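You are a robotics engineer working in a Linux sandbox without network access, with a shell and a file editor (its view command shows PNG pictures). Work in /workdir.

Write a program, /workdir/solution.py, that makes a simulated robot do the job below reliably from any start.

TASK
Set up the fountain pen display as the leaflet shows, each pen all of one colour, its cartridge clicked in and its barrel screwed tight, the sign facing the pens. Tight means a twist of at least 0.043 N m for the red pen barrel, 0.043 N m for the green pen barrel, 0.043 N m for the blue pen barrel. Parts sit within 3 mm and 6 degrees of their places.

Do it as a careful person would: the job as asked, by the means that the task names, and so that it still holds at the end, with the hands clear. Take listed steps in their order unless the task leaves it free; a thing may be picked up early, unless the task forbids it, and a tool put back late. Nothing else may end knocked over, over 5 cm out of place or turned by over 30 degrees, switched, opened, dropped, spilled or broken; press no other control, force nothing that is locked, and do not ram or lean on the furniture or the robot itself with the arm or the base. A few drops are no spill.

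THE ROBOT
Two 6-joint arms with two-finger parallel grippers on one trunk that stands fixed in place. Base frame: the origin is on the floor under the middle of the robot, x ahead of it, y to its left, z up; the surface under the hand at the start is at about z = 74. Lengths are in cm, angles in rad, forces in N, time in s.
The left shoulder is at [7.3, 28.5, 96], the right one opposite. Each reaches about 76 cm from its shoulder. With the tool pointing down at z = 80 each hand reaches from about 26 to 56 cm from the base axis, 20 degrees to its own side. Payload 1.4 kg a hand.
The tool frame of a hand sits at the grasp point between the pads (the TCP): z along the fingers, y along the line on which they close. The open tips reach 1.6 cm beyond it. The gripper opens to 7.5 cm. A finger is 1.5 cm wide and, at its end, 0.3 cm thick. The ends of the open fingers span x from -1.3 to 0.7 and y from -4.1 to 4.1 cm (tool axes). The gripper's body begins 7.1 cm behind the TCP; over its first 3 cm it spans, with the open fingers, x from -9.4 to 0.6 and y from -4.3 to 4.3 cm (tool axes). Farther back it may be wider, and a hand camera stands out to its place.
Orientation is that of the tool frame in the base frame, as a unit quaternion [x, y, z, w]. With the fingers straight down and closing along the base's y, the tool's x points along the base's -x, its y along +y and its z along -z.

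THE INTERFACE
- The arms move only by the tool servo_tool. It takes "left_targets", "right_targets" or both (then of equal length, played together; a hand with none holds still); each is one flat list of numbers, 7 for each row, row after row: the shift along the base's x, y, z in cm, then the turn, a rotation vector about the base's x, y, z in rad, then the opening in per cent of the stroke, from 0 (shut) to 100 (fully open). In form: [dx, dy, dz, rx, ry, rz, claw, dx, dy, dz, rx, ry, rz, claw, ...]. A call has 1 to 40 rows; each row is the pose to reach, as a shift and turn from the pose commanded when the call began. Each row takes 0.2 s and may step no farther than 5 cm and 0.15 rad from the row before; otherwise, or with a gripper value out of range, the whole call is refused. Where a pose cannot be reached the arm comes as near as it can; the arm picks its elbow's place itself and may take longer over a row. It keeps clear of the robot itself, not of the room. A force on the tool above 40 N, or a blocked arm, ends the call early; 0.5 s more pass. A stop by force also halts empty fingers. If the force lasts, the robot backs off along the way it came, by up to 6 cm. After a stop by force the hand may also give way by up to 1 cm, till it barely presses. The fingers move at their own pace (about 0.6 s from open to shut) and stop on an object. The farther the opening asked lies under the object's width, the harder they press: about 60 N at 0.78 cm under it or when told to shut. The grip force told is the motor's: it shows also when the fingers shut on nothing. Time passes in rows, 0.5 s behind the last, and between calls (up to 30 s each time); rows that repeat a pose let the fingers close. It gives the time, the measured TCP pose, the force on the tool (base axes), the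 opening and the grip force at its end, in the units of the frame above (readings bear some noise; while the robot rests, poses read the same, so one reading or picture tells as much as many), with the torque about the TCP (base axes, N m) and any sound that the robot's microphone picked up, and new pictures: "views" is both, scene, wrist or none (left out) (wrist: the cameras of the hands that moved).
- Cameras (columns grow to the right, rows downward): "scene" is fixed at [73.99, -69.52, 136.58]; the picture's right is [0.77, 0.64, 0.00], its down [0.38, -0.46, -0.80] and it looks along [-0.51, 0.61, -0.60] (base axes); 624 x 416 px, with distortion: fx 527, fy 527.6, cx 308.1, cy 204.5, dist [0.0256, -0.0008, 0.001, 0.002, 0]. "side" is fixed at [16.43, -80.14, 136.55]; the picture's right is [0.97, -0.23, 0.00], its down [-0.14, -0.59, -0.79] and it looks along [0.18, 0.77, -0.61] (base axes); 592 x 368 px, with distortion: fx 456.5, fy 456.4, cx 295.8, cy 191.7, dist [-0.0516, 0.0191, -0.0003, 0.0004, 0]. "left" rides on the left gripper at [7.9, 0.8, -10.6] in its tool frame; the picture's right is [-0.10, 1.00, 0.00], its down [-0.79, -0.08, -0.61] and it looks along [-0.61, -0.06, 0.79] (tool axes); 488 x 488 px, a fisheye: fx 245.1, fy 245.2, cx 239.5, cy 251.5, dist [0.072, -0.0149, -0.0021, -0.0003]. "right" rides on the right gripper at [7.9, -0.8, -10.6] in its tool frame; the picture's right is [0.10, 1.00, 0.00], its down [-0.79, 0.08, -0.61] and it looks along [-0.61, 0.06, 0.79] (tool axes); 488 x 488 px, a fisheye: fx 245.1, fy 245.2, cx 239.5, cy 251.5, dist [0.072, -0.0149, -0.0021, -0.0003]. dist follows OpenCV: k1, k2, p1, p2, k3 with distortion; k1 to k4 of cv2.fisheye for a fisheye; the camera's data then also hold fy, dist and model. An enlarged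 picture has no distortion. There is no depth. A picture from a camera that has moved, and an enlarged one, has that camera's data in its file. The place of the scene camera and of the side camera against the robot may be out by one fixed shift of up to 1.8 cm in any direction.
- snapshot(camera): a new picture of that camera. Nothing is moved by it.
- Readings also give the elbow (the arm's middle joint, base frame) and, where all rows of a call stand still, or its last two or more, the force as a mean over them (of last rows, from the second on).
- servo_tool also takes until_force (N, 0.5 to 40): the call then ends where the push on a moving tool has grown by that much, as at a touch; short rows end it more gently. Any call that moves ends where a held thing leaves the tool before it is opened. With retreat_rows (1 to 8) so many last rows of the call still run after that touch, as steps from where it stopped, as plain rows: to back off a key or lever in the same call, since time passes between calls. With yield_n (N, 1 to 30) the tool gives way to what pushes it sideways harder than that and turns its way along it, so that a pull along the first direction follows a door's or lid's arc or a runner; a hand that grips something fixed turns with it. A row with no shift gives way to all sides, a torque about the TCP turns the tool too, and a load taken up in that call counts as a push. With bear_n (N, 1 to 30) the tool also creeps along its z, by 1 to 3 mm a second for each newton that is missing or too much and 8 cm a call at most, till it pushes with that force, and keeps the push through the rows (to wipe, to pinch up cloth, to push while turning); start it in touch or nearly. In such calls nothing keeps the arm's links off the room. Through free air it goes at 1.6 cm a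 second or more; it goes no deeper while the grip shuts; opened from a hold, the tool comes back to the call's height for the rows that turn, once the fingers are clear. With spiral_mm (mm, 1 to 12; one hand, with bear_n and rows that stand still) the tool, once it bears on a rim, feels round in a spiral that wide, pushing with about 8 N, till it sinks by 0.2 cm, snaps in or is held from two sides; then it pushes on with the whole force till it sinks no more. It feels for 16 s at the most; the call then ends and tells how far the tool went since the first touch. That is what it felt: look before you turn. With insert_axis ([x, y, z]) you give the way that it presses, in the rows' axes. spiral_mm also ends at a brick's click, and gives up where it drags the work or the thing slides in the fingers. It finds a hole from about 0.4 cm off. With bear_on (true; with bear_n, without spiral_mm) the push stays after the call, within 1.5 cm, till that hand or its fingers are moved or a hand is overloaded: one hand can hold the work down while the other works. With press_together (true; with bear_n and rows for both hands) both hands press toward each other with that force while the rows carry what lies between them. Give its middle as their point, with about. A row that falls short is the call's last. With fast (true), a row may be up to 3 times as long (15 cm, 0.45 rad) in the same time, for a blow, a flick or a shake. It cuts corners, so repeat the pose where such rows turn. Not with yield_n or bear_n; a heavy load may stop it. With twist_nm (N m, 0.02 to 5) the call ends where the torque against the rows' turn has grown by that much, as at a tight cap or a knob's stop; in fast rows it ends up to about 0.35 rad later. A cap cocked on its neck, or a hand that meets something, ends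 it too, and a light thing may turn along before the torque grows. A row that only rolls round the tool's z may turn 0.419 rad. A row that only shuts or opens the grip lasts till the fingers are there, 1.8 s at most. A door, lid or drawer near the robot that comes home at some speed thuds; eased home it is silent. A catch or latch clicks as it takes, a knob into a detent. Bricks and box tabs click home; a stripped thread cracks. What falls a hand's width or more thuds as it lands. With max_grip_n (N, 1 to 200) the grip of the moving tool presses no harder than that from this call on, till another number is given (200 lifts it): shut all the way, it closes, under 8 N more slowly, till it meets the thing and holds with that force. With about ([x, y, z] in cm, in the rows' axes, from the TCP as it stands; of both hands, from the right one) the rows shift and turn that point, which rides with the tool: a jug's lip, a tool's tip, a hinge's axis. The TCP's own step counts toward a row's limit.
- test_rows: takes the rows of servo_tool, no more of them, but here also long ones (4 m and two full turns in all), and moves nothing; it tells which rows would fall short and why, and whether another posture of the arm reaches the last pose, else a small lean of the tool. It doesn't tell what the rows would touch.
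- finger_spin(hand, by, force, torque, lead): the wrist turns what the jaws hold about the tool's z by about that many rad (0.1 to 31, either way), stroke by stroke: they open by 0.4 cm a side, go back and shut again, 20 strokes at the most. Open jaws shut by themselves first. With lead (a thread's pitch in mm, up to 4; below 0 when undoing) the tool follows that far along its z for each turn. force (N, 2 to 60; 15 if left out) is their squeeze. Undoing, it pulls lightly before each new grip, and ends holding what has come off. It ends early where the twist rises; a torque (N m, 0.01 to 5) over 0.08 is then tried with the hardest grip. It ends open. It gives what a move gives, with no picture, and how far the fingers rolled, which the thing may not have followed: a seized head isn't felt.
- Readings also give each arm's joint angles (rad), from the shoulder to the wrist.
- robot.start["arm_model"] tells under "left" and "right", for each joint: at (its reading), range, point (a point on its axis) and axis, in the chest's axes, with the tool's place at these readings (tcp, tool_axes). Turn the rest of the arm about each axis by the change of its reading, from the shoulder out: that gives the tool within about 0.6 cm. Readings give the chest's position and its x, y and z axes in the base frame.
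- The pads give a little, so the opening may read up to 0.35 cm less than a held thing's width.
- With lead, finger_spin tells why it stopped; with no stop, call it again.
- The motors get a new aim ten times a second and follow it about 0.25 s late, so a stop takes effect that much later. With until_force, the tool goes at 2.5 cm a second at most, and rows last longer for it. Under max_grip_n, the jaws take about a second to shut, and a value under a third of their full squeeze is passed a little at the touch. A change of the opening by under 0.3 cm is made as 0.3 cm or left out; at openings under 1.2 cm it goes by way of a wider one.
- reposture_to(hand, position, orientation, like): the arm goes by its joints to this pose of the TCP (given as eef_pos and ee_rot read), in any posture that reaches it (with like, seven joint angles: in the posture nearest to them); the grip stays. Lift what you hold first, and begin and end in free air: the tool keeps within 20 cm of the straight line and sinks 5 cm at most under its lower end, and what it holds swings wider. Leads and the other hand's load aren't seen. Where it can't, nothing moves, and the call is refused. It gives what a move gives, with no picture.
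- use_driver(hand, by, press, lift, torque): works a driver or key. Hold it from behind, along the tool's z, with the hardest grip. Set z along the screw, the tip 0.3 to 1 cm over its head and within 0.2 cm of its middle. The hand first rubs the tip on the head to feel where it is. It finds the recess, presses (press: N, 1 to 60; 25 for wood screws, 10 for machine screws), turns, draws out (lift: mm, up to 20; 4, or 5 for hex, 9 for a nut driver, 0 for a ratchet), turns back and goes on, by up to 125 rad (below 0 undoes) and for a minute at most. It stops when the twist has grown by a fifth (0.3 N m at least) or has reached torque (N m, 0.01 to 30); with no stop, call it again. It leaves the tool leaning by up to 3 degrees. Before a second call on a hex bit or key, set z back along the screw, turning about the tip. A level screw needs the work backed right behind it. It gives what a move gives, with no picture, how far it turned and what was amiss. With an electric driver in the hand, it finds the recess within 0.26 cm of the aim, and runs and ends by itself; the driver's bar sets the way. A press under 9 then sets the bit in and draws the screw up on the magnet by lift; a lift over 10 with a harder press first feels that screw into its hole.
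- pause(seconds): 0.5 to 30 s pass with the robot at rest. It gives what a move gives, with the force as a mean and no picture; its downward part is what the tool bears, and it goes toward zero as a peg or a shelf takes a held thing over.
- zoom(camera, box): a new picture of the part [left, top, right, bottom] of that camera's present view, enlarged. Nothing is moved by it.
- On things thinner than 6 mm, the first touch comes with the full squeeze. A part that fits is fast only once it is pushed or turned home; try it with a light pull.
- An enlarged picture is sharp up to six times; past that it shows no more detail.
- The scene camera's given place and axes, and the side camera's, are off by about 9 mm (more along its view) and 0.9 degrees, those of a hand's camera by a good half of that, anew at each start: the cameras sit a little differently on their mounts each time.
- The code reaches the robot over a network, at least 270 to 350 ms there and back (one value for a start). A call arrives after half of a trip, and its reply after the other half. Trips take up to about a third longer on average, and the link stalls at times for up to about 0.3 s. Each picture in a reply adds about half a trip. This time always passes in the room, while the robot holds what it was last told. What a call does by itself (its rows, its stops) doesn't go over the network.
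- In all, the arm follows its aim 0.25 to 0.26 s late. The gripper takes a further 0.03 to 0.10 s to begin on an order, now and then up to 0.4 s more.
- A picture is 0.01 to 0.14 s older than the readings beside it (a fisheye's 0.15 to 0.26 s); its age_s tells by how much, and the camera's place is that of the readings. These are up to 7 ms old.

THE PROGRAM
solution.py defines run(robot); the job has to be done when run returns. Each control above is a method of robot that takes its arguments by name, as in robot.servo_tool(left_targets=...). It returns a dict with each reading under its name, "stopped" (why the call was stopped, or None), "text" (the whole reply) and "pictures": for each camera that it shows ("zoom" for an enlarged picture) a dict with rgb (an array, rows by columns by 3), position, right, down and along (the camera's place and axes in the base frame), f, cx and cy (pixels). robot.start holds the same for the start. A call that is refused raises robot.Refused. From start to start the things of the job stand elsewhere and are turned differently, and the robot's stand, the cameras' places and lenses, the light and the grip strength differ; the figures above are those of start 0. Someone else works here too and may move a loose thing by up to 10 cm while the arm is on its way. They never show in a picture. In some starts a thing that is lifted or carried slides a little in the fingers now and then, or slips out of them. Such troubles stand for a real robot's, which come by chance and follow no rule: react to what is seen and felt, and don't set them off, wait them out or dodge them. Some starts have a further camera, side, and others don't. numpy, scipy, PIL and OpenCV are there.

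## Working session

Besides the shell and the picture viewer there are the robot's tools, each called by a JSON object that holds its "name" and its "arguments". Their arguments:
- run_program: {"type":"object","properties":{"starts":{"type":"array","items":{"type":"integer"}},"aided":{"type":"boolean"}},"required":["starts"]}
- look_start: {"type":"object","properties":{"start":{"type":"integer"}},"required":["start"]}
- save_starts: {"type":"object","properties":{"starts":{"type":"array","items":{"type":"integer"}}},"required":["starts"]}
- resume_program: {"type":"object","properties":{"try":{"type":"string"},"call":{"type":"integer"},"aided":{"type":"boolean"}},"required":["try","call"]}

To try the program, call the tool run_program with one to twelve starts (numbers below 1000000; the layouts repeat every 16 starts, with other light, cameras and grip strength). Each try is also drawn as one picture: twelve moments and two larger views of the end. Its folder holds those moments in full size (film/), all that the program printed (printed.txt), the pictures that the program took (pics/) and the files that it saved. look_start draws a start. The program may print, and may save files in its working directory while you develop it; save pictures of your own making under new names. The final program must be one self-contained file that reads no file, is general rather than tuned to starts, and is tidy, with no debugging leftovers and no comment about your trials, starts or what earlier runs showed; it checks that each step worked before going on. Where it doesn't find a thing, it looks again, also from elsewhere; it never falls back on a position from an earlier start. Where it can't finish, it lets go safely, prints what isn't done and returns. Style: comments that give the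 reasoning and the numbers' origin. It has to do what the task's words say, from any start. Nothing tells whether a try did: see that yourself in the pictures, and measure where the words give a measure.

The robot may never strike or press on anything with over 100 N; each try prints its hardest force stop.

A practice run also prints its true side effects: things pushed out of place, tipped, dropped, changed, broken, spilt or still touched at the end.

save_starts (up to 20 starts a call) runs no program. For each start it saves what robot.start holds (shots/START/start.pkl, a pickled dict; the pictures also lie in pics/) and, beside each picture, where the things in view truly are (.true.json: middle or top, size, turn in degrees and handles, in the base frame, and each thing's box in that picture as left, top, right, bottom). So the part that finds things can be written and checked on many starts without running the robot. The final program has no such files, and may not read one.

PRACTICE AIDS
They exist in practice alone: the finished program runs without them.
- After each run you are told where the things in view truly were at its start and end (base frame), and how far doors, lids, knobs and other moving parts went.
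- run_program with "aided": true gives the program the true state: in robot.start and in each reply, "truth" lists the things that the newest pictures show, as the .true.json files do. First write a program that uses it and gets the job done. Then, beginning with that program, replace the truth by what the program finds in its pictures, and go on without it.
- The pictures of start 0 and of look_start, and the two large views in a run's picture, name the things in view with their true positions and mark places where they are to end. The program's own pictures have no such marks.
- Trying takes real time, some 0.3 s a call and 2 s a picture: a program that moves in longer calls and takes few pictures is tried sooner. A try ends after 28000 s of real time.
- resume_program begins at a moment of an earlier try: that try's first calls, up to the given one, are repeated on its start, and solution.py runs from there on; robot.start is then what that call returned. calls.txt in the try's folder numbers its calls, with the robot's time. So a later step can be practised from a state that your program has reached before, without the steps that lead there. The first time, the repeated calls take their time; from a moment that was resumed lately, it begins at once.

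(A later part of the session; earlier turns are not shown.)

```bash
cd /workdir && cat src/75_look.py src/38_hand.py
```

```text
# ----------------------------------------------------------------------------------------------
# Getting about and finding things.
# ----------------------------------------------------------------------------------------------


class Lookout:
    def __init__(self, robot):
        self.world = World(robot)
        self.planner, self.colours_known = Planner(self.world), False

    def way(self, arm, angles):
        stops = self.planner.route(arm, angles)
        return np.vstack([arm.sweep(a, b) for a, b in zip(stops, stops[1:])])

    def travel(self, arm, angles):
        arm.follow(self.way(arm, angles))
        # The arm sags by a centimetre at most. More means that the robot counts its rows from elsewhere.
        if norm((arm.pose() - arm.chain.fk(angles))[:3, 3]) > 1.7:
            arm.take_stock()
            arm.follow(arm.sweep(arm.angles(), angles))

    @staticmethod
    def parking(arm):
        """Out to its own side, where it hides little and is out of the other arm's way."""
        side = np.sign(arm.chain.base[1, 3])
        return arm.solve(placed(aimed(0.9 * side, 0), (23, 50 * side, 99)))[0]

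    def parked(self, arm):
        return np.abs(self.parking(arm) - arm.angles()).max() < 0.15

    def park(self, arm):
        if not self.parked(arm):
            self.travel(arm, self.parking(arm))

    def nearest_arms(self, point):
        return sorted(self.world.arms, key=lambda arm: norm(arm.chain.base[:3, 3] - point))

    def go_and_see(self, arm, point, **options):
        """Point the hand's camera at a place. False if the arm cannot."""
        self.park(self.world.other(arm))
        angles = self.planner.viewpoint(arm, point, **options)
        if angles is not None:
            self.travel(arm, angles)
        return angles is not None

    def look(self, eye, things, points=None, margin=1.0):
        """Take an enlarged picture and learn from it. Tells for each thing whether it was seen."""
        world = self.world
        view = world.picture(eye, things[-1].corners() if points is None else points, margin)
        if eye in world.arms:
            world.see_fingers(eye, view)
        for block in world.blocks():
            if block not in things:
                world.observe(eye, view, block, 0.8, widen=False)
        return [world.observe(eye, view, thing) for thing in things]

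    def seen_anyhow(self, part):
        """Whether a hand still feels a part, or a fixed camera sees it."""
        return (part.parent in self.world.arms and part.parent.gap > 0.15
                or any(self.look(eye, [part], margin=3.0)[0] for eye in self.world.fixed))

    def sees(self, part):
        """Whether a part is where it is believed to be."""
        for arm in self.nearest_arms(part.middle()):
            if self.go_and_see(arm, part.middle(), ignore=[part], distance=18):
                if isinstance(part.parent, Thing):
                    self.recognise(arm, self.world.picture(arm), part.parent.block())
                seen = self.look(arm, [part], margin=4)[0]
                if seen is not None:
                    return seen
        return self.seen_anyhow(part)

    def spot(self, eye, view, thing):
        """Search a whole picture for a thing, and make sure of it in an enlarged one.
        A rod may have fallen on a block."""
        world = self.world
        for block in [None] + (world.blocks() if isinstance(thing, Rod) else []):
            for x, y, yaw, _ in world.candidates(eye, view, thing, 2, block):
                T = shift(z=top_of(block) - TABLE) @ thing.resting(x, y, yaw)
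                corners = np.vstack([apply(T @ local, box_corners(low, high)) for local, low, high in thing.boxes])
                if world.locate(eye, world.picture(eye, corners, 3.0), thing, block):
                    return True
        return False

    def find(self, things):
        """Find things anywhere on the table: from the fixed cameras, then with the hands'.
        What is not found is left unknown."""
        world, missing = self.world, [thing for thing in things if thing.patches]
        last = [(*thing.middle()[:2], TABLE) for thing in things if thing.known]
        for thing in things:
            thing.known = False

        def search(eye):
            view = world.picture(eye)
            for thing in list(missing):
                if self.spot(eye, view, thing):
                    missing.remove(thing)
                    self.furnish(thing)
            return not missing

        for arm in world.arms:
            self.park(arm)
        if any(search(eye) for eye in world.fixed):
            return
        # What they cannot see lies behind something, so the hands look down from all over.
        places = np.array(last + [(x, y, TABLE) for x in (58, 36) for y in (24, 42, 6, -12, -30, -45)])
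        for place in sorted(places, key=lambda place: min([norm(place - point) for point in last], default=0)):
            arm = self.nearest_arms(place)[0]
            if self.go_and_see(arm, place, distance=24, lowest=90, steep=True) and search(arm):
                return

    def furnish(self, holder):
        """What stands in a holder is known as soon as the holder is."""
        world = self.world
        if holder is world.nib_holder and not world.sign.known:
            world.put(world.sign, holder, holder.SIGN, variances(0.05, 0.05, 0.03, 0.03, 0.005, 0.005))
        if holder is world.barrel_holder and not world.barrels["red"].known:
            self.set_out(world.barrels, COLOURS)
            self.set_out(world.cartridges, COLOURS)

    def set_out(self, parts, order):
        holder = self.world.barrel_holder
        for colour, x in zip(order, holder.PLACES):
            part = parts[colour]
            self.world.put(part, holder, shift(x, *part.in_holder), variances(0.03, 0.03, 0.02, 0.012, 0.012, 0.1))

    def read_colours(self, eye):
        """Which way round the barrel holder stands, and which colour where in it. False if the
        picture leaves a doubt."""
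        world, holder = self.world, self.world.barrel_holder
        view = world.picture(eye, np.vstack([holder.corners(), holder.middle() + 9 * EZ]))
        if not world.observe(eye, view, holder):
            return False
        for _ in range(2):
            clear = all([self.vote(eye, view, parts) for parts in (world.barrels, world.cartridges)])
            fits = [world.fit(eye, view, rod, False) for rod in (*world.barrels.values(), *world.cartridges.values())]
            if clear and sum(fit.agree > 0.6 for fit in fits) >= 4:
                return True
            world.turn_round(holder)
        return False

    def vote(self, eye, view, parts):
        """Set a row of rods out by the shades at their places. Tells whether those are clear."""
        world, holder, rod, votes = self.world, self.world.barrel_holder, parts["red"], []
        for x in holder.PLACES:
            points = np.add((x, *rod.in_holder), np.outer(np.linspace(0.35, 0.7, 8) * rod.length, EZ))
            shades = view.shades(view.pixels(apply(inv(eye.camera()) @ holder.pose(), points)), world.table_colour[eye])
            votes.append({colour: int(np.sum(shades == SHADES.index(colour))) for colour in COLOURS})
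        tally = sorted((sum(vote[colour] for vote, colour in zip(votes, order)), order)
                       for order in itertools.permutations(COLOURS))
        self.set_out(parts, tally[-1][1])
        return tally[-1][0] >= tally[-2][0] + 5

    def recognise(self, eye, view, block):
        """Learn from a known block how a camera stands, however far out that is."""
        world = self.world
        if world.observe(eye, view, block, 0.85, widen=False):
            return True
        fit = world.search(eye, view, block, 0.8)
        if fit is None:
            return False
        if world.surprise(eye, block, fit) > 6 and eye in world.arms:
            if self.track(block):
                return self.recognise(eye, view, block)
            eye.unsettle(0.7)
        if world.surprise(eye, block, fit) > 6:
            return False
        world.learn(eye, block, fit)
        return True

    def track(self, block):
        """The blocks are loose. If a fixed camera misses one, it is found anew; tells whether it had moved."""
        world, before = self.world, block.pose()
        for eye in world.fixed:
            if world.observe(eye, world.picture(eye, block.corners(), 3), block, 0.7):
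                break
            if self.spot(eye, world.picture(eye), block):
                break
        # The barrel holder's plate looks the same either way round.
        if block is world.barrel_holder and block.pose()[:3, 0] @ before[:3, 0] < 0:
            world.turn_round(block)
        return norm(gap_between(before, block.pose()) * (1, 1, 1, 0, 0, 10)) > 1

    def calibrate(self, arm):
        """The joints read some degrees wrong. Views of the blocks from four sides tell by how much."""
        world, sides = self.world, []
        holders = sorted((world.nib_holder, world.barrel_holder), key=lambda h: norm(h.middle() - arm.chain.base[:3, 3]))
        for turn in range(8):
            target = holders[0] if turn in (1, 2, 5) else world.stand
            if not self.go_and_see(arm, target.middle(), ignore=[target], distance=26 + 2 * turn % 6, unlike=sides,
                                   lowest=93, bent=len(sides) < 3):
                continue
            view = world.picture(arm)
            world.see_fingers(arm, view)
            if self.recognise(arm, view, target):
                for block in (world.stand, *holders):
                    if block is not target:
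                        world.observe(arm, view, block, 0.85, widen=False)
                self.look(arm, [target])
                if target is world.barrel_holder and not self.colours_known:
                    self.colours_known = self.read_colours(arm)
                sides.append(unit(target.middle() - arm.camera()[:3, 3]))
            if len(sides) == 4:
                return
        if not sides:
            raise Trouble(f"the {arm.name} hand's camera does not find the stand")

    def survey(self):
        world = self.world
        for arm in world.arms:
            world.see_fingers(arm, arm.lens)
        # Till all is found, the hands keep above the tallest part and short of the leaflet.
        self.planner.unexplored = [(HERE, (60, -70, TABLE), (90, 70, 101)), (HERE, (14, -70, TABLE), (90, 70, 85))]
        blocks = [world.stand, world.barrel_holder, world.nib_holder]
        self.find(blocks + [world.leaflet])
        for block in blocks:
            if not block.known:
                raise Trouble(f"cannot find the {block.name}")
        if world.leaflet.known:
            del self.planner.unexplored[0]
        for eye in world.fixed:
            self.recognise(eye, world.picture(eye, world.stand.corners(), 5), world.stand)
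        self.colours_known = any(self.read_colours(eye) for eye in world.fixed)
        for arm in world.arms:
            self.calibrate(arm)
        for arm in self.nearest_arms(world.barrel_holder.middle()) * 2:
            if not self.colours_known and self.go_and_see(arm, world.barrel_holder.middle(), ignore=world.things):
                self.colours_known = self.read_colours(arm)
        if not self.colours_known:
            raise Trouble("cannot tell the colours in the barrel holder")
        self.find([world.bottle, *world.nibs.values()])
        self.planner.unexplored.pop()


# ----------------------------------------------------------------------------------------------
# The hand's shape, in the tool frame.
# ----------------------------------------------------------------------------------------------

STROKE = 7.5
DOWN = pose(np.diag([-1.0, 1, -1]))
FRONT, BACK, TIP = 0.62, -0.5, 1.6  # a finger's end: its x (the camera is at the front) and its z
PAD = np.array([0, 0, TIP - 0.5])   # where small things are held
FINGER_Z = [-5.5, -4.6, -3.3, -1.0, TIP]
FINGER_BACK = [-9.5, -9.5, -5.6, -2.9, BACK]
FINGER_THICK = [2.45, 2.25, 1.72, 0.77, 0.29]


def finger_balls():
    """Balls (x, y, z, radius) that fill the +y finger of a shut hand."""
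    balls, z = [], TIP - 0.15
    while z > -5.5:
        r = np.interp(z, FINGER_Z, FINGER_THICK) / 2
        back, front = np.interp(z, FINGER_Z, FINGER_BACK) + r, FRONT - r
        balls += [(x, r, z, r) for x in np.linspace(back, front, min(6, 2 + int((front - back) / (2.2 * r))))]
        z -= 1.9 * r
    return np.array(balls)


def fill(low, high, size):
    """Balls that cover a box, about `size` apart."""
    span = np.subtract(high, low)
    count = np.ceil(span / size).astype(int)
    cell = span / count
    return np.array([np.r_[low + cell * (np.array(k) + 0.5), 0.42 * norm(cell)] for k in np.ndindex(*count)])


FINGER = finger_balls()
# Rails, motor, camera and its stick. The radii include 0.4 cm for the doubt in the hand's lean.
BODY = np.vstack([fill((-9.5, -4.4, -9.0), (FRONT, 4.4, -5.5), 3.5), [(-4.4, 0, z, 3.2) for z in (-11, -14, -17)],
                  [(8.9, 0, -11.8, 2.3)], [(x, 0, -11.9, 1.0) for x in (-0.5, 1.5, 3.5, 5.5)]]) + (0, 0, 0, 0.4)
# Balls on the joint frames of the upper arm, the forearm and the wrist with its side motor.
LIMBS = {1: [(0, 0, z, 4.6) for z in (6, 13, 20, 26.4)],
         2: [(-0.24 * z, 0, z, 4.2) for z in (5, 10, 15, 20, 24.5)],
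         3: [(-4.0, 0, 3.5, 3.8), (-4.5, 0, 7.4, 3.8)]}


def hand_balls(gap):
    finger = FINGER + (0, gap / 2, 0, 0)
    return np.vstack([finger, finger * (1, -1, 1, 1), BODY])


def hand_hulls(gap):
    """Convex pieces of the hand, as corner lists: what it hides in a picture."""
    rings = [[(x, gap / 2 + y, z) for x in (np.interp(z, FINGER_Z, FINGER_BACK), FRONT)
              for y in (0, np.interp(z, FINGER_Z, FINGER_THICK))] for z in (-5.5, -4.6, -3.3, -2.1, -1, -0.1, 0.8, TIP)]
    fingers = [np.array(a + b) * (1, side, 1) for a, b in zip(rings, rings[1:]) for side in (-1, 1)]
    return fingers + [box_corners((-9.5, -4.4, -9), (FRONT, 4.4, -5.5)), box_corners((-7.3, -3, -20), (-1.5, 3, -9))]


def finger_edges(gap):
    """The fingers' outline as the hand's own camera sees it: they are darker than all else."""
    parts = []
    for side in (-1, 1):
        def at(x, y, z):
            return np.array([x, side * (gap / 2 + y), z])
        outer = [at(FRONT, 0.28, 1.44), at(FRONT, 0.72, -1.0), at(FRONT, 1.9, -3.98)]
        inner = [at(0.5, 0, 1.62), at(-0.45, 0, 1.62), at(-2.64, 0, -1.24)]
        parts += [line_edge(a, b, side * EY, LIGHTER, 0.2) for a, b in zip(outer, outer[1:])]
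        parts += [line_edge(a, b, -side * EY, LIGHTER, 0.25) for a, b in zip(inner, inner[1:])]
        parts.append(line_edge(at(FRONT, 0.08, TIP), at(FRONT, 0.25, TIP), EZ, LIGHTER, 0.05))
    return np.vstack(parts)


def aimed(heading, tilt):
    """Tool orientations with the fingers tilted from straight down toward a heading.

    The camera lies on the side away from the heading, so a positive tilt lowers it.
    """
    return spin(2, heading) @ spin(1, -np.asarray(tilt)) @ DOWN


def grid(*values):
    return [axis.ravel() for axis in np.meshgrid(*values, indexing="ij")]


def placed(R, points):
    T = R.copy()
    T[..., :3, 3] = points
    return T


def from_the_top(low, tilt):
    """A tool pose that pinches the z axis from above, with the fingertips down to height `low`.

    A tilted finger meets the axis near its lowest corner, so that much of its pad lies on it.
    """
    x = (FRONT + BACK) / 2 + 0.38 * np.clip(tilt / 25, -1, 1)
    dip = max((corner - x) * math.sin(tilt * DEG) for corner in (FRONT, BACK))
    return shift(z=low + dip) @ aimed(0, tilt * DEG) @ shift(-x, 0, -TIP)


def from_the_side(z, tilt, past):
    """A tool pose that pinches the z axis at height z, with the fingertips `past` beyond it."""
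    behind = (past - (FRONT - BACK) / 2 * abs(math.cos(tilt * DEG))) / abs(math.sin(tilt * DEG))
    return shift(z=z) @ aimed(0, tilt * DEG) @ shift(-(FRONT + BACK) / 2, 0, behind - TIP)


def lowest_tip(T, gap, down):
    """How far the fingertips of a hand at T reach in a direction."""
    return float((apply(T, box_corners((BACK, -gap / 2 - 0.3, TIP), (FRONT, gap / 2 + 0.3, TIP))) @ down).max())


class Grip:
    """A way to hold a thing: the tool's pose T in its frame. A makeshift one only serves to move
    the thing out into the open.

    The fingers may shut on it askew, from the pose `entry` with `span` between them, and turn it.
    """

    def __init__(self, T, width, cost, makeshift=False, kind=None, entry=None, span=None):
        self.T, self.width, self.cost, self.makeshift, self.kind = T, width, cost, makeshift, kind or self
        self.entry, self.span = T if entry is None else entry, span or width

    def askew(self, point, axis, angle, cost):
        """The same grip, begun with the hand turned about an axis through a point of the thing."""
        entry = about(point, spin(axis, angle * DEG)) @ self.T
        span = self.width / math.cos(angle * DEG) + 1.4 * abs(math.tan(angle * DEG))
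        return Grip(self.T, self.width, self.cost + cost, self.makeshift, self.kind, entry, span)


def all_round(grips, count, fold):
    """Grips from `count` headings round the z axis. Those that the thing's symmetry (`fold` times
    in a turn) makes alike are of one kind."""
    return [Grip(spin(2, 2 * math.pi * k / count) @ grip.T, grip.width, grip.cost,
                 kind=(grip, k % max(1, count // fold))) for grip in grips for k in range(count)]


def top_grips(low, width, cost=0.0):
    """A tilt of about 15 degrees keeps the hand under its wrist, where it is stiffest."""
    return [Grip(from_the_top(low, tilt), width, cost + ((tilt - 15) / 35) ** 2)
            for tilt in (-15, 0, 10, 20, 30, 38, 45, 52, 59)]


def table_grips(places, radius, width, makeshift=False):
    """Grips on a rod that lies with its x pointing down, with the fingertips on the table.

    To reach far or keep off a wall, the hand may lean along the rod and across it, and may come
    askew: the rod then swivels into line as the fingers shut.
    """
    grips = []
    for (z, cost), way, lean, across in itertools.product(
            places, (-1, 1), (0, -12, 12, -25, 25, -35, 35, -45, 45, -55, 55), (0, -12, 12, -24, 24, -33, 33)):
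        T = spin(2, (across + 90 - 90 * way) * DEG) @ from_the_side(z, way * (90 + lean), 0.6 * radius)
        grip = Grip(shift(x=radius - lowest_tip(T, width, EX)) @ T, width,
                    cost + (lean / 40) ** 2 + (across / 17) ** 2, makeshift)
        grips += [grip.askew((0, 0, z), 0, angle, (angle / 24) ** 2) for angle in (0, -15, 15, -28, 28, -40, 40)]
    return grips
```

```bash
cd /workdir && cat src/40_things.py
```

```text
# ----------------------------------------------------------------------------------------------
# The things. Their sizes are measured off enlarged pictures. Each has its z up when it stands
# as it should, the boxes that it fills, its outline, and the patches by which it is searched for.
# ----------------------------------------------------------------------------------------------

TABLE = 74.0
COLOURS = ("red", "green", "blue")
HERE = np.eye(4)


class Thing:
    plane = 0.0      # height over the table at which its patches show
    patches = []     # (shade, weight, (x from, x to, y from, y to)) in a view from above
    grain = 0.5      # cm for a pixel of that view
    yaws = np.arange(0, 180, 7.5) * DEG  # how the patches may be turned there
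    turns = (0, math.pi)                 # and the thing against them
    reach = 1.8      # cm by which its outline may then be off
    marks = []       # (point, shades): where it must show one of these
    reversed = spin(2, math.pi)          # how it may be taken for itself, turned round
    sure = 0.7       # the share of its outline that must fit when it is searched for

    def __init__(self, name):
        self.name, self.node, self.parent, self.known = name, None, None, False

    def pose(self):
        return self.node.value if self.parent is None else self.parent.pose() @ self.node.value

    def nodes(self):
        return [self.node] + ([] if self.parent is None else self.parent.nodes())

    def block(self):
        """The thing on the table that it stands in, or itself."""
        return self.parent.block() if isinstance(self.parent, Thing) else self

    def placed_boxes(self):
        T = self.pose()
        return [(T @ local, low, high) for local, low, high in self.boxes]

    def corners(self):
        return np.vstack([apply(T, box_corners(low, high)) for T, low, high in self.placed_boxes()])

    def middle(self):
        return self.corners().mean(axis=0)

    def outline(self, eye):
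        return self.edges

    def resting(self, x, y, yaw):
        """Its pose on the table, when its patches lie at this place."""
        return upright(x, y, TABLE - self.boxes[0][1][2], yaw)

    def settled(self, T):
        """The pose on the table that is nearest to T."""
        return self.resting(T[0, 3], T[1, 3], yaw_of(T))

    def doubt(self, T, shift_cm, yaw):
        """The covariance of its pose while it rests on the table."""
        return variances(shift_cm, shift_cm, 0.02, 0.0015, 0.0015, yaw)

    def play(self, size):
        """The covariance of a shift by about `size` cm, such as it can make where it is."""
        if self.parent is None:
            return self.doubt(self.pose(), size, size / 8) - self.doubt(self.pose(), 0, 0)
        spread = variances(*[size] * 3, *[size / 6] * 3)
        if not isinstance(self.parent, Thing):  # between two pads it swivels more easily still
            spread += carried(shift(*-PAD) @ self.node.value, variances(0, 0, 0, 0, size / 3, 0))
        return spread


def top_of(block):
    """The height of a block's top; None stands for the table."""
    return TABLE if block is None else block.pose()[2, 3]


def spot(shade, half_x, half_y, rim):
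    """Patches for a rectangle of one shade, with other shades around it."""
    ratio = half_x * half_y / ((half_x + rim) * (half_y + rim) - half_x * half_y)
    return [(shade, 1 + 0.6 * ratio, (-half_x, half_x, -half_y, half_y)),
            (shade, -0.6 * (1 + ratio), (-half_x - rim, half_x + rim, -half_y - rim, half_y + rim))]


class Stand(Thing):
    """Its frame lies in the middle of its top; the pens stand toward -y."""

    SOCKETS = {"red": (-9.2, -2.0), "green": (-3.4, -2.0), "blue": (2.4, -2.0)}
    SLOT, RECESS = (-3.4, 3.6), (8.85, -1.2)
    boxes = [(HERE, (-12.5, -5, -4), (12.5, 5, 0))]
    plane, patches = 2.5, spot("wood", 12.5, 5, 2.5)
    edges = np.vstack(
        [polygon_edge(rectangle(0, 0, 0, 12.5, 5), ANY, 0.6, 0.6),
         polygon_edge(rectangle(*SLOT, 0, 7.05, 0.23), LIGHTER, 0.6),
         polygon_edge(rectangle(*RECESS, 0, 2.05, 2.05), ANY, 0.4, 0.6)]
        + [polygon_edge(hexagon(x, y, 0, 1.3), LIGHTER, 0.18) for x, y in SOCKETS.values()]
        + [circle_edge((x, y - 2, 0.01), 0.5, unit(to_wood), 12, 0.5) for (x, y), to_wood
           in zip(SOCKETS.values(), [(-0.3, 0.6, 0.1), (0.9, 0.1, 0.1), (0.75, 0.45, -0.5)])])


class NibHolder(Thing):
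    """The block that the sign starts in, leaning back in its slot."""

    SIGN = shift(0, 3.5, -1.0) @ spin(0, -3 * DEG)
    boxes = [(HERE, (-8.5, -6, -3.8), (8.5, 6, 0))]
    plane, patches = 3.0, spot("white", 8.5, 6, 2.5)
    marks = [((x, y, 0), ("white",)) for x in (-7, -2.6, 2.6, 7) for y in (-4.5, 0)]
    edges = np.vstack([circle_edge((x, -3, 0), 0.75, LIGHTER, 20, 1.5) for x in (-5.2, 0, 5.2)])

    def outline(self, eye):
        return np.vstack([self.edges, box_edges(eye, *self.boxes[0][1:], 0.5, 0.3)])


class BarrelHolder(Thing):
    """A plate with holes for the cartridges (toward -y) and pegs for the barrels."""

    PLACES = (-5.2, 0.0, 5.2)
    boxes = [(HERE, (-8.5, -6, -2.0), (8.5, 6, 0))]
    plane, patches = 1.8, spot("white", 8.5, 6, 2.5)

    @property
    def marks(self):
        """Till it has been found, its barrels tell it from the other block."""
        return [] if self.known else [((x, 3, z), COLOURS) for x in self.PLACES for z in (0.7, 1.8, 3)]

    def outline(self, eye):
        plate = box_edges(eye, *self.boxes[0][1:], 0.4, 0.3)
        if self.known:
            return plate
        return np.vstack([plate] + [flanks(eye - (x, 3, 0), (0.3, 0.77), (5.5, 0.77), ANY, 0.4, 0.6)
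                                    + np.r_[x, 3, np.zeros(11)] for x in self.PLACES])


class Leaflet(Thing):
    """A board on an easel, only ever in the way. Its frame lies in its lower edge."""

    BOARD = spin(0, -28 * DEG)
    boxes = [(BOARD, (-21, 0, 0), (21, 0.6, 29.7)), (HERE, (-21, 0, 0), (21, 19.3, 0.5))]
    patches = [("table", 1.0, (-20, 20, -1.6, 0)), ("table", -1.0, (-20, 20, 0, 2.4))]
    yaws, turns, sure = np.arange(-135, -44, 3) * DEG, (0,), 0.4
    edges = polygon_edge(apply(BOARD, [(-21, 0, 0.2), (21, 0, 0.2), (21, 0, 29.7), (-21, 0, 29.7)]), ANY, 1.0)

    def resting(self, x, y, yaw):
        return upright(x, y, TABLE, yaw)


class Part(Thing):
    """A thing that has to be set in a place: `seat`, in the frame of the thing `base`.

    It is free above its seat from the height `clear` on, and a close fit below `entry`.
    """

    fold = 1        # how many times in a turn about its z it looks the same
    squeeze = 25    # N
    flats = (None, 0, 0)  # the width across its flat sides, the first one's direction, their spacing
    handle = 0.0    # a hand that is to set it in place must hold it above this height
    rest = 0.0      # how far it is raised from its resting pose when it has to be put down
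    close_fit = 0.0  # the height on it at which the close fit begins
    leans = inset = None  # for a part that goes in corner first: how it leans, how far in the corner lands
    passing_grips = []    # by which one hand holds it while the other changes its grip
    base = seat = None
    turned = 0

    def seats(self):
        return self.base.pose() @ self.seat @ spin(2, 2 * math.pi * np.arange(self.fold) / self.fold)

    def place(self):
        """The one of its like seats that it is meant for."""
        return self.seats()[self.turned]

    def turn_for(self, seat):
        self.turned = self.turned if seat is None else seat
        return seat is not None

    def tool_over(self, height):
        """The pose of the hand that holds it, when it is this high over its place."""
        return shift(z=height) @ self.place() @ inv(self.node.value)

    def offset(self):
        """How far the start of its close fit is from where it should end up."""
        return apply(self.pose(), self.close_fit * EZ) - apply(self.place(), self.close_fit * EZ)

    def lies(self):
        return False

    def sunk(self):
        """Whether it has gone in past the rim of its seat."""
        off = self.offset()
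        return not self.lies() and norm(off[:2]) < 0.45 and off[2] < self.entry - 0.35

    def grip_frame(self):
        """The pose that its grips are counted from."""
        return self.pose()

    def pick_grips(self):
        return self.grips

    def held_by_end(self):
        """Whether a hand holds it from above, as it must to set it in place."""
        T = self.node.value
        return T[2, 2] < 0.1 and abs(T[1, 2]) < 0.3 and apply(inv(T), PAD)[2] > self.handle

    def face(self, direction, width):
        """The way across it, near this direction of its frame, in which the pads come to lie."""
        angle = math.atan2(direction[1], direction[0])
        if width == self.flats[0]:
            angle -= wrap(angle - self.flats[1], self.flats[2])
        return np.array([math.cos(angle), math.sin(angle), 0])


class Rod(Part):
    """A slim part of one colour, with its frame at its lower end."""

    grain, yaws, reach = 0.25, np.arange(0, 180, 15) * DEG, 0.5
    fold = 24

    def __init__(self, colour):
        super().__init__(f"{colour} {self.kind}")
        self.colour, self.leaving = colour, LEAVING[colour]
        self.patches = spot(colour, (self.dyed[1] - self.dyed[0]) / 2, 0.85 * self.radius, 0.7)
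        self.plane, self.reversed = 1.3 * self.radius, about(np.mean(self.dyed) * EZ, spin(0, math.pi))
        self.marks = [((0, 0, z), (colour,)) for z in np.interp([0.15, 0.3, 0.45, 0.6], [0, 1], self.dyed)]

    def resting(self, x, y, yaw):
        return upright(x, y, TABLE + self.radius, yaw) @ spin(1, math.pi / 2) @ shift(z=-np.mean(self.dyed))

    def settled(self, T):
        middle = apply(T, np.mean(self.dyed) * EZ)
        return pose(swing(T[:3, 2], unit(T[:3, 2] * (1, 1, 0))) @ T[:3, :3],
                    (middle[0], middle[1], TABLE + self.radius)) @ shift(z=-np.mean(self.dyed))

    def doubt(self, T, shift_cm, yaw):
        level = carried(pose(T[:3, :3]), variances(shift_cm, shift_cm, 0.06, 0.015, 0.015, yaw))
        return level + variances(0, 0, 0, 0, 0, 0.3)

    def lies(self):
        return not isinstance(self.parent, Arm) and lean_of(self.pose()) > 1

    def grip_frame(self):
        """Lying, it is gripped from above however it has rolled."""
        T = self.pose()
        return T @ spin(2, math.atan2(-T[2, 1], -T[2, 0])) if self.lies() else T

    def pick_grips(self):
        return self.lying_grips if self.lies() else self.grips


def post(radius, low, high):
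    return HERE, (-radius, -radius, low), (radius, radius, high)


class Nib(Rod):
    """From its point up: nib and feed, the coloured hexagon, a steel collar, the threaded spigot."""

    kind, radius, length, dyed = "nib unit", 0.73, 5.8, (1.86, 4.6)
    FLATS, RIM, COLLAR, SPIGOT = 1.26, 0.775, 4.9, 0.555
    boxes = [post(0.35, 0, 1.86), post(0.64, 1.86, 4.6), post(RIM, 4.6, COLLAR), post(SPIGOT, COLLAR, length)]
    fold, squeeze = 6, 45
    clear, entry, close_fit, handle = 3.1, 1.24, 1.86, 4.5
    grips = all_round(top_grips(COLLAR + 0.12, 2 * SPIGOT), 24, fold)
    # Close by a wall there may be room for the fingers only at the spigot, or at the feed.
    lying_grips = (table_grips([(2.7, 0), (3.5, 0.6)], radius, FLATS) + table_grips([(1.1, 1.5)], radius, 0.7, True)
                   + table_grips([(5.55, 0), (5.8, 0.4)], radius, 2 * SPIGOT, True))

    def outline(self, eye):
        low, high = self.dyed
        ridges = hexagon(0, 0, 0, self.FLATS)
        facing = (ridges + np.roll(ridges, -1, axis=0)) / 2
        shown = facing @ eye > (self.FLATS / 2) ** 2
        above = eye[2] > self.length + 0.3 * math.hypot(eye[0], eye[1])
        parts = [flanks(eye, (self.COLLAR, self.SPIGOT), (self.length, self.SPIGOT), ANY, 0.15, 0.7),
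                 flanks(eye, (high, self.RIM), (self.COLLAR, self.RIM), ANY, 0.1, 0.5),
                 near_arc(eye, self.COLLAR, self.RIM, None if above else EZ, ANY, 0.4, 4.0 if above else 2.1),
                 near_arc(eye, self.length, self.SPIGOT, None if above else EZ, ANY, 0.5, 6.2 if above else 2.1),
                 near_arc(eye, high, self.RIM if eye[2] > high else 0.66, EZ, self.leaving)]
        for k, (ridge, after) in enumerate(zip(ridges, np.roll(ridges, -1, axis=0))):
            if shown[k] != shown[k - 1]:
                parts.append(line_edge(ridge + (low + 0.2) * EZ, ridge + (high - 0.3) * EZ, ridge, self.leaving, 0.13))
            # The hexagon ends in a short chamfer. Seen from the point, its colour ends at the far side.
            if shown[k] == (eye[2] > low - 0.1 * norm(eye)):
                parts.append(line_edge(0.9 * ridge + low * EZ, 0.9 * after + low * EZ, -EZ, self.leaving, 0.15))
        if above:
            parts.append(circle_edge((0, 0, self.length), 0.37, LIGHTER, 16))
        return np.vstack(parts)

    def roll_in(self, view, T, hidden):
        """By how much it is turned about its axis against T, in the camera's frame, or None.

        The outline hardly tells, but the hexagon's faces differ in shade.
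        """
        eye = inv(T)[:3, 3]
        degrees = round(math.atan2(eye[1], eye[0]) / DEG) + np.arange(-52, 53)
        z, angle = np.meshgrid(np.linspace(self.dyed[0] + 0.2, self.dyed[1] - 0.3, 16), degrees * DEG)
        points = np.stack([self.radius * np.cos(angle), self.radius * np.sin(angle), z], -1)
        uv = view.pixels(apply(T, points))
        seen = view.shows(uv) & ~hidden(points.reshape(-1, 3), eye).reshape(z.shape)
        level, score = np.log(view.sample(uv, 1.0) + 14), np.zeros(60)
        for k in range(3, len(degrees) - 3):
            both = seen[k - 3] & seen[k + 3]
            if both.sum() >= 4:
                step = np.median((level[k + 3] - level[k - 3])[both], axis=0)
                score[degrees[k] % 60] += math.tanh(norm(step) / 0.4)
        best = int(score.argmax())
        score = np.roll(score, 30 - best)
        if score[30] < 0.06 + 1.6 * np.delete(score, np.arange(22, 39)).max():
            return None
        peak = np.maximum(score[24:37] - score[30] / 2, 0)
        return (best - 30 + np.average(np.arange(-6, 7), weights=peak)) * DEG


class Tube(Rod):
    """A round part: coloured, with a pale band. Its `sides` are the lines (height, radius) along which
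    its colour ends, a little inside its true outline."""

    def seats(self):
        """The nib unit rocks in its socket, but rights itself under what is set on it."""
        T = self.base.pose()
        return about(apply(T, Nib.length * EZ), pose(swing(T[:3, 2], EZ))) @ super().seats()

    def outline(self, eye):
        r, (below, above) = self.sides[0][1][1], self.band
        parts = [flanks(eye, low, high, self.leaving, self.length / 28) for low, high in self.sides]
        parts += [near_arc(eye, below, r, EZ, self.leaving), near_arc(eye, above, r, -EZ, self.leaving)]
        for way, (z, radius) in ((-1, self.sides[0][0]), (1, self.sides[-1][1])):
            facing = way * (eye[2] - z) > 0
            parts.append(near_arc(-eye if facing else eye, z, radius, way * EZ, self.leaving, 0.7))
        return np.vstack(parts)


class Cartridge(Tube):
    kind, radius, length, dyed, band = "cartridge", 0.35, 3.8, (0, 3.8), (3.0, 3.31)
    sides = [((0.0, 0.2), (0.18, 0.333)), ((0.18, 0.333), (3.0, 0.333)), ((3.31, 0.333), (3.8, 0.3))]
    boxes = [post(radius, 0, length)]
    in_holder = (-3, -1)
    clicked, pressed = False, 0  # whether it has been heard to snap in, and how often it has had the full push
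    clear = entry = 0.9
    seat = shift(z=Nib.length - entry)
    grips = all_round(top_grips(2.1, 2 * radius), 24, 24)
    lying_grips = table_grips([(0.7, 0)], radius, 2 * radius)


class Barrel(Tube):
    kind, radius, length, dyed, band = "barrel", 0.775, 8.4, (0, 8.4), (5.85, 6.2)
    sides = [((0.0, 0.76), (5.85, 0.76)), ((6.2, 0.76), (7.85, 0.63)), ((7.85, 0.63), (8.4, 0.39))]
    boxes = [post(radius, 0, length)]
    in_holder, squeeze, rest = (3, 0), 40, 90 * DEG  # laid flat, it would roll away
    THREAD = 0.3  # it comes to rest this far over the collar, and is drawn down in three turns
    turns_made = 0.0
    seat, entry = shift(z=Nib.COLLAR + THREAD), Nib.length - Nib.COLLAR - THREAD
    clear = entry + Cartridge.length - Cartridge.entry
    turning_grips = top_grips(4.4, 2 * radius)
    grips = all_round(turning_grips, 24, 24)
    lying_grips = table_grips([(2.4, 0), (1.2, 0.5)], radius, 2 * radius)


class Sign(Part):
    """Its frame lies in its lower edge; the print faces -y."""

    LOW, HIGH = (-7, -0.2, 0), (7, 0.2, 7.5)
    boxes = [(HERE, LOW, HIGH)]
    flats = (0.4, math.pi / 2, math.pi)
    clear = entry = 1.2
    seat = shift(*Stand.SLOT, -entry)
    squeeze, leans, inset = 50, np.array([8, 3, 0.8]) * DEG, np.array([0.4, 0.22])
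    grips = all_round([Grip(shift(x=x) @ grip.T, 0.4, grip.cost + (x / 6) ** 2)
                       for x in (-5.5, -3, 0, 3, 5.5) for grip in top_grips(5.3, 0.4)]
                      + [Grip(shift(x=-5.4) @ from_the_top(5, tilt), 0.4, 3) for tilt in (68, 78, 90, -30)], 2, 1)

    # Held by its lower edge or low by a side, it leaves the other hand room for any of these.
    passing_grips = all_round([Grip(shift(x, 0, 2.2) @ spin(1, angle) @ from_the_top(0, tilt), 0.4, abs(tilt) / 30)
                               for x, angle in ((-3, math.pi), (3, math.pi), (-4.8, -math.pi / 2), (4.8, math.pi / 2))
                               for tilt in (-25, 0, 25)], 2, 1)

    def play(self, size):
        """Flat between the pads, it can hardly but slide and swivel in its own plane."""
        if not isinstance(self.parent, Arm):
            return super().play(size)
        flex = min(size, 0.12)
        return carried(shift(*-PAD) @ self.node.value, variances(size, flex, size, flex / 6, size / 3, flex / 6))

    def pick_grips(self):
        """Out of easy reach it is pinched askew, and comes into line as it leaves the slot."""
        return self.grips + [grip.askew(apply(grip.T, (0, 0, 0.9)), 0, angle, 1 + (angle / 14) ** 2)
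                             for grip in self.grips for angle in (-10, 10, -17, 17, -24, 24)]

    def outline(self, eye):
        return box_edges(eye, self.LOW, self.HIGH, 0.35)


class Bottle(Part):
    """Its frame lies in the middle of its base."""

    SHOULDER, CAP, TOP, ROUND = 4.0, 1.32, 5.6, 0.4
    LABEL = [(-1.41, -2, 1.5), (1.41, -2, 1.5), (1.41, -2, 3.33), (-1.41, -2, 3.33)]
    boxes = [post(2, 0, SHOULDER), post(CAP, SHOULDER, TOP)]
    plane, grain, reach = 2.5, 0.4, 0.9
    yaws, turns = (0,), np.arange(0, 90, 22.5) * DEG
    patches = [("table", -1.0, (-2, 2, -2, 2)), ("table", 0.9, (-5.5, 5.5, -5.5, 5.5)), ("dark", 0.5, (-2, 2, -2, 2))]
    marks = [(corner, ("dark", "white", "blue")) for corner in rectangle(0, 0, SHOULDER, 1.3, 1.3)]
    fold, flats, sure = 4, (4.0, 0, math.pi / 2), 0.6
    clear = entry = 1.2
    seat = shift(*Stand.RECESS, -entry)
    leans, inset = np.array([6, 6, 0]) * DEG, np.array([0.35, 0.35])
    grips = all_round(top_grips(1.8, 4.0), 4, fold) + all_round(top_grips(SHOULDER + 0.25, 2 * CAP, 0.7), 24, fold)

    def outline(self, eye):
        labels = [polygon_edge(apply(turned, self.LABEL), -LIGHTER, 0.25)
                  for turned in spin(2, np.arange(4) * math.pi / 2) if unit(eye - 2.5 * EZ) @ turned[:3, 1] < -0.27]
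        inner = 1.98 - self.ROUND
        body = skyline(eye, (-inner, -inner, self.ROUND), (inner, inner, self.SHOULDER - self.ROUND), self.ROUND, LIGHTER, 0.3)
        body = body[~Boxes(self.boxes[1:]).hide(body[:, :3], eye, -0.05)]
        cap = np.vstack([circle_edge((0, 0, self.TOP - 0.1), self.CAP, ANY, 20),
                         flanks(eye, (self.SHOULDER + 0.1, self.CAP), (self.TOP - 0.15, self.CAP), ANY, 0.25)])
        # Against the dark glass the dark cap hardly shows.
        behind = cap[:, :3] + 20 * unit(cap[:, :3] - eye)
        cap[Boxes(self.boxes[:1]).hide(behind, eye, 0.0), 12] = 0.2
        return np.vstack(labels + [body, cap])
```

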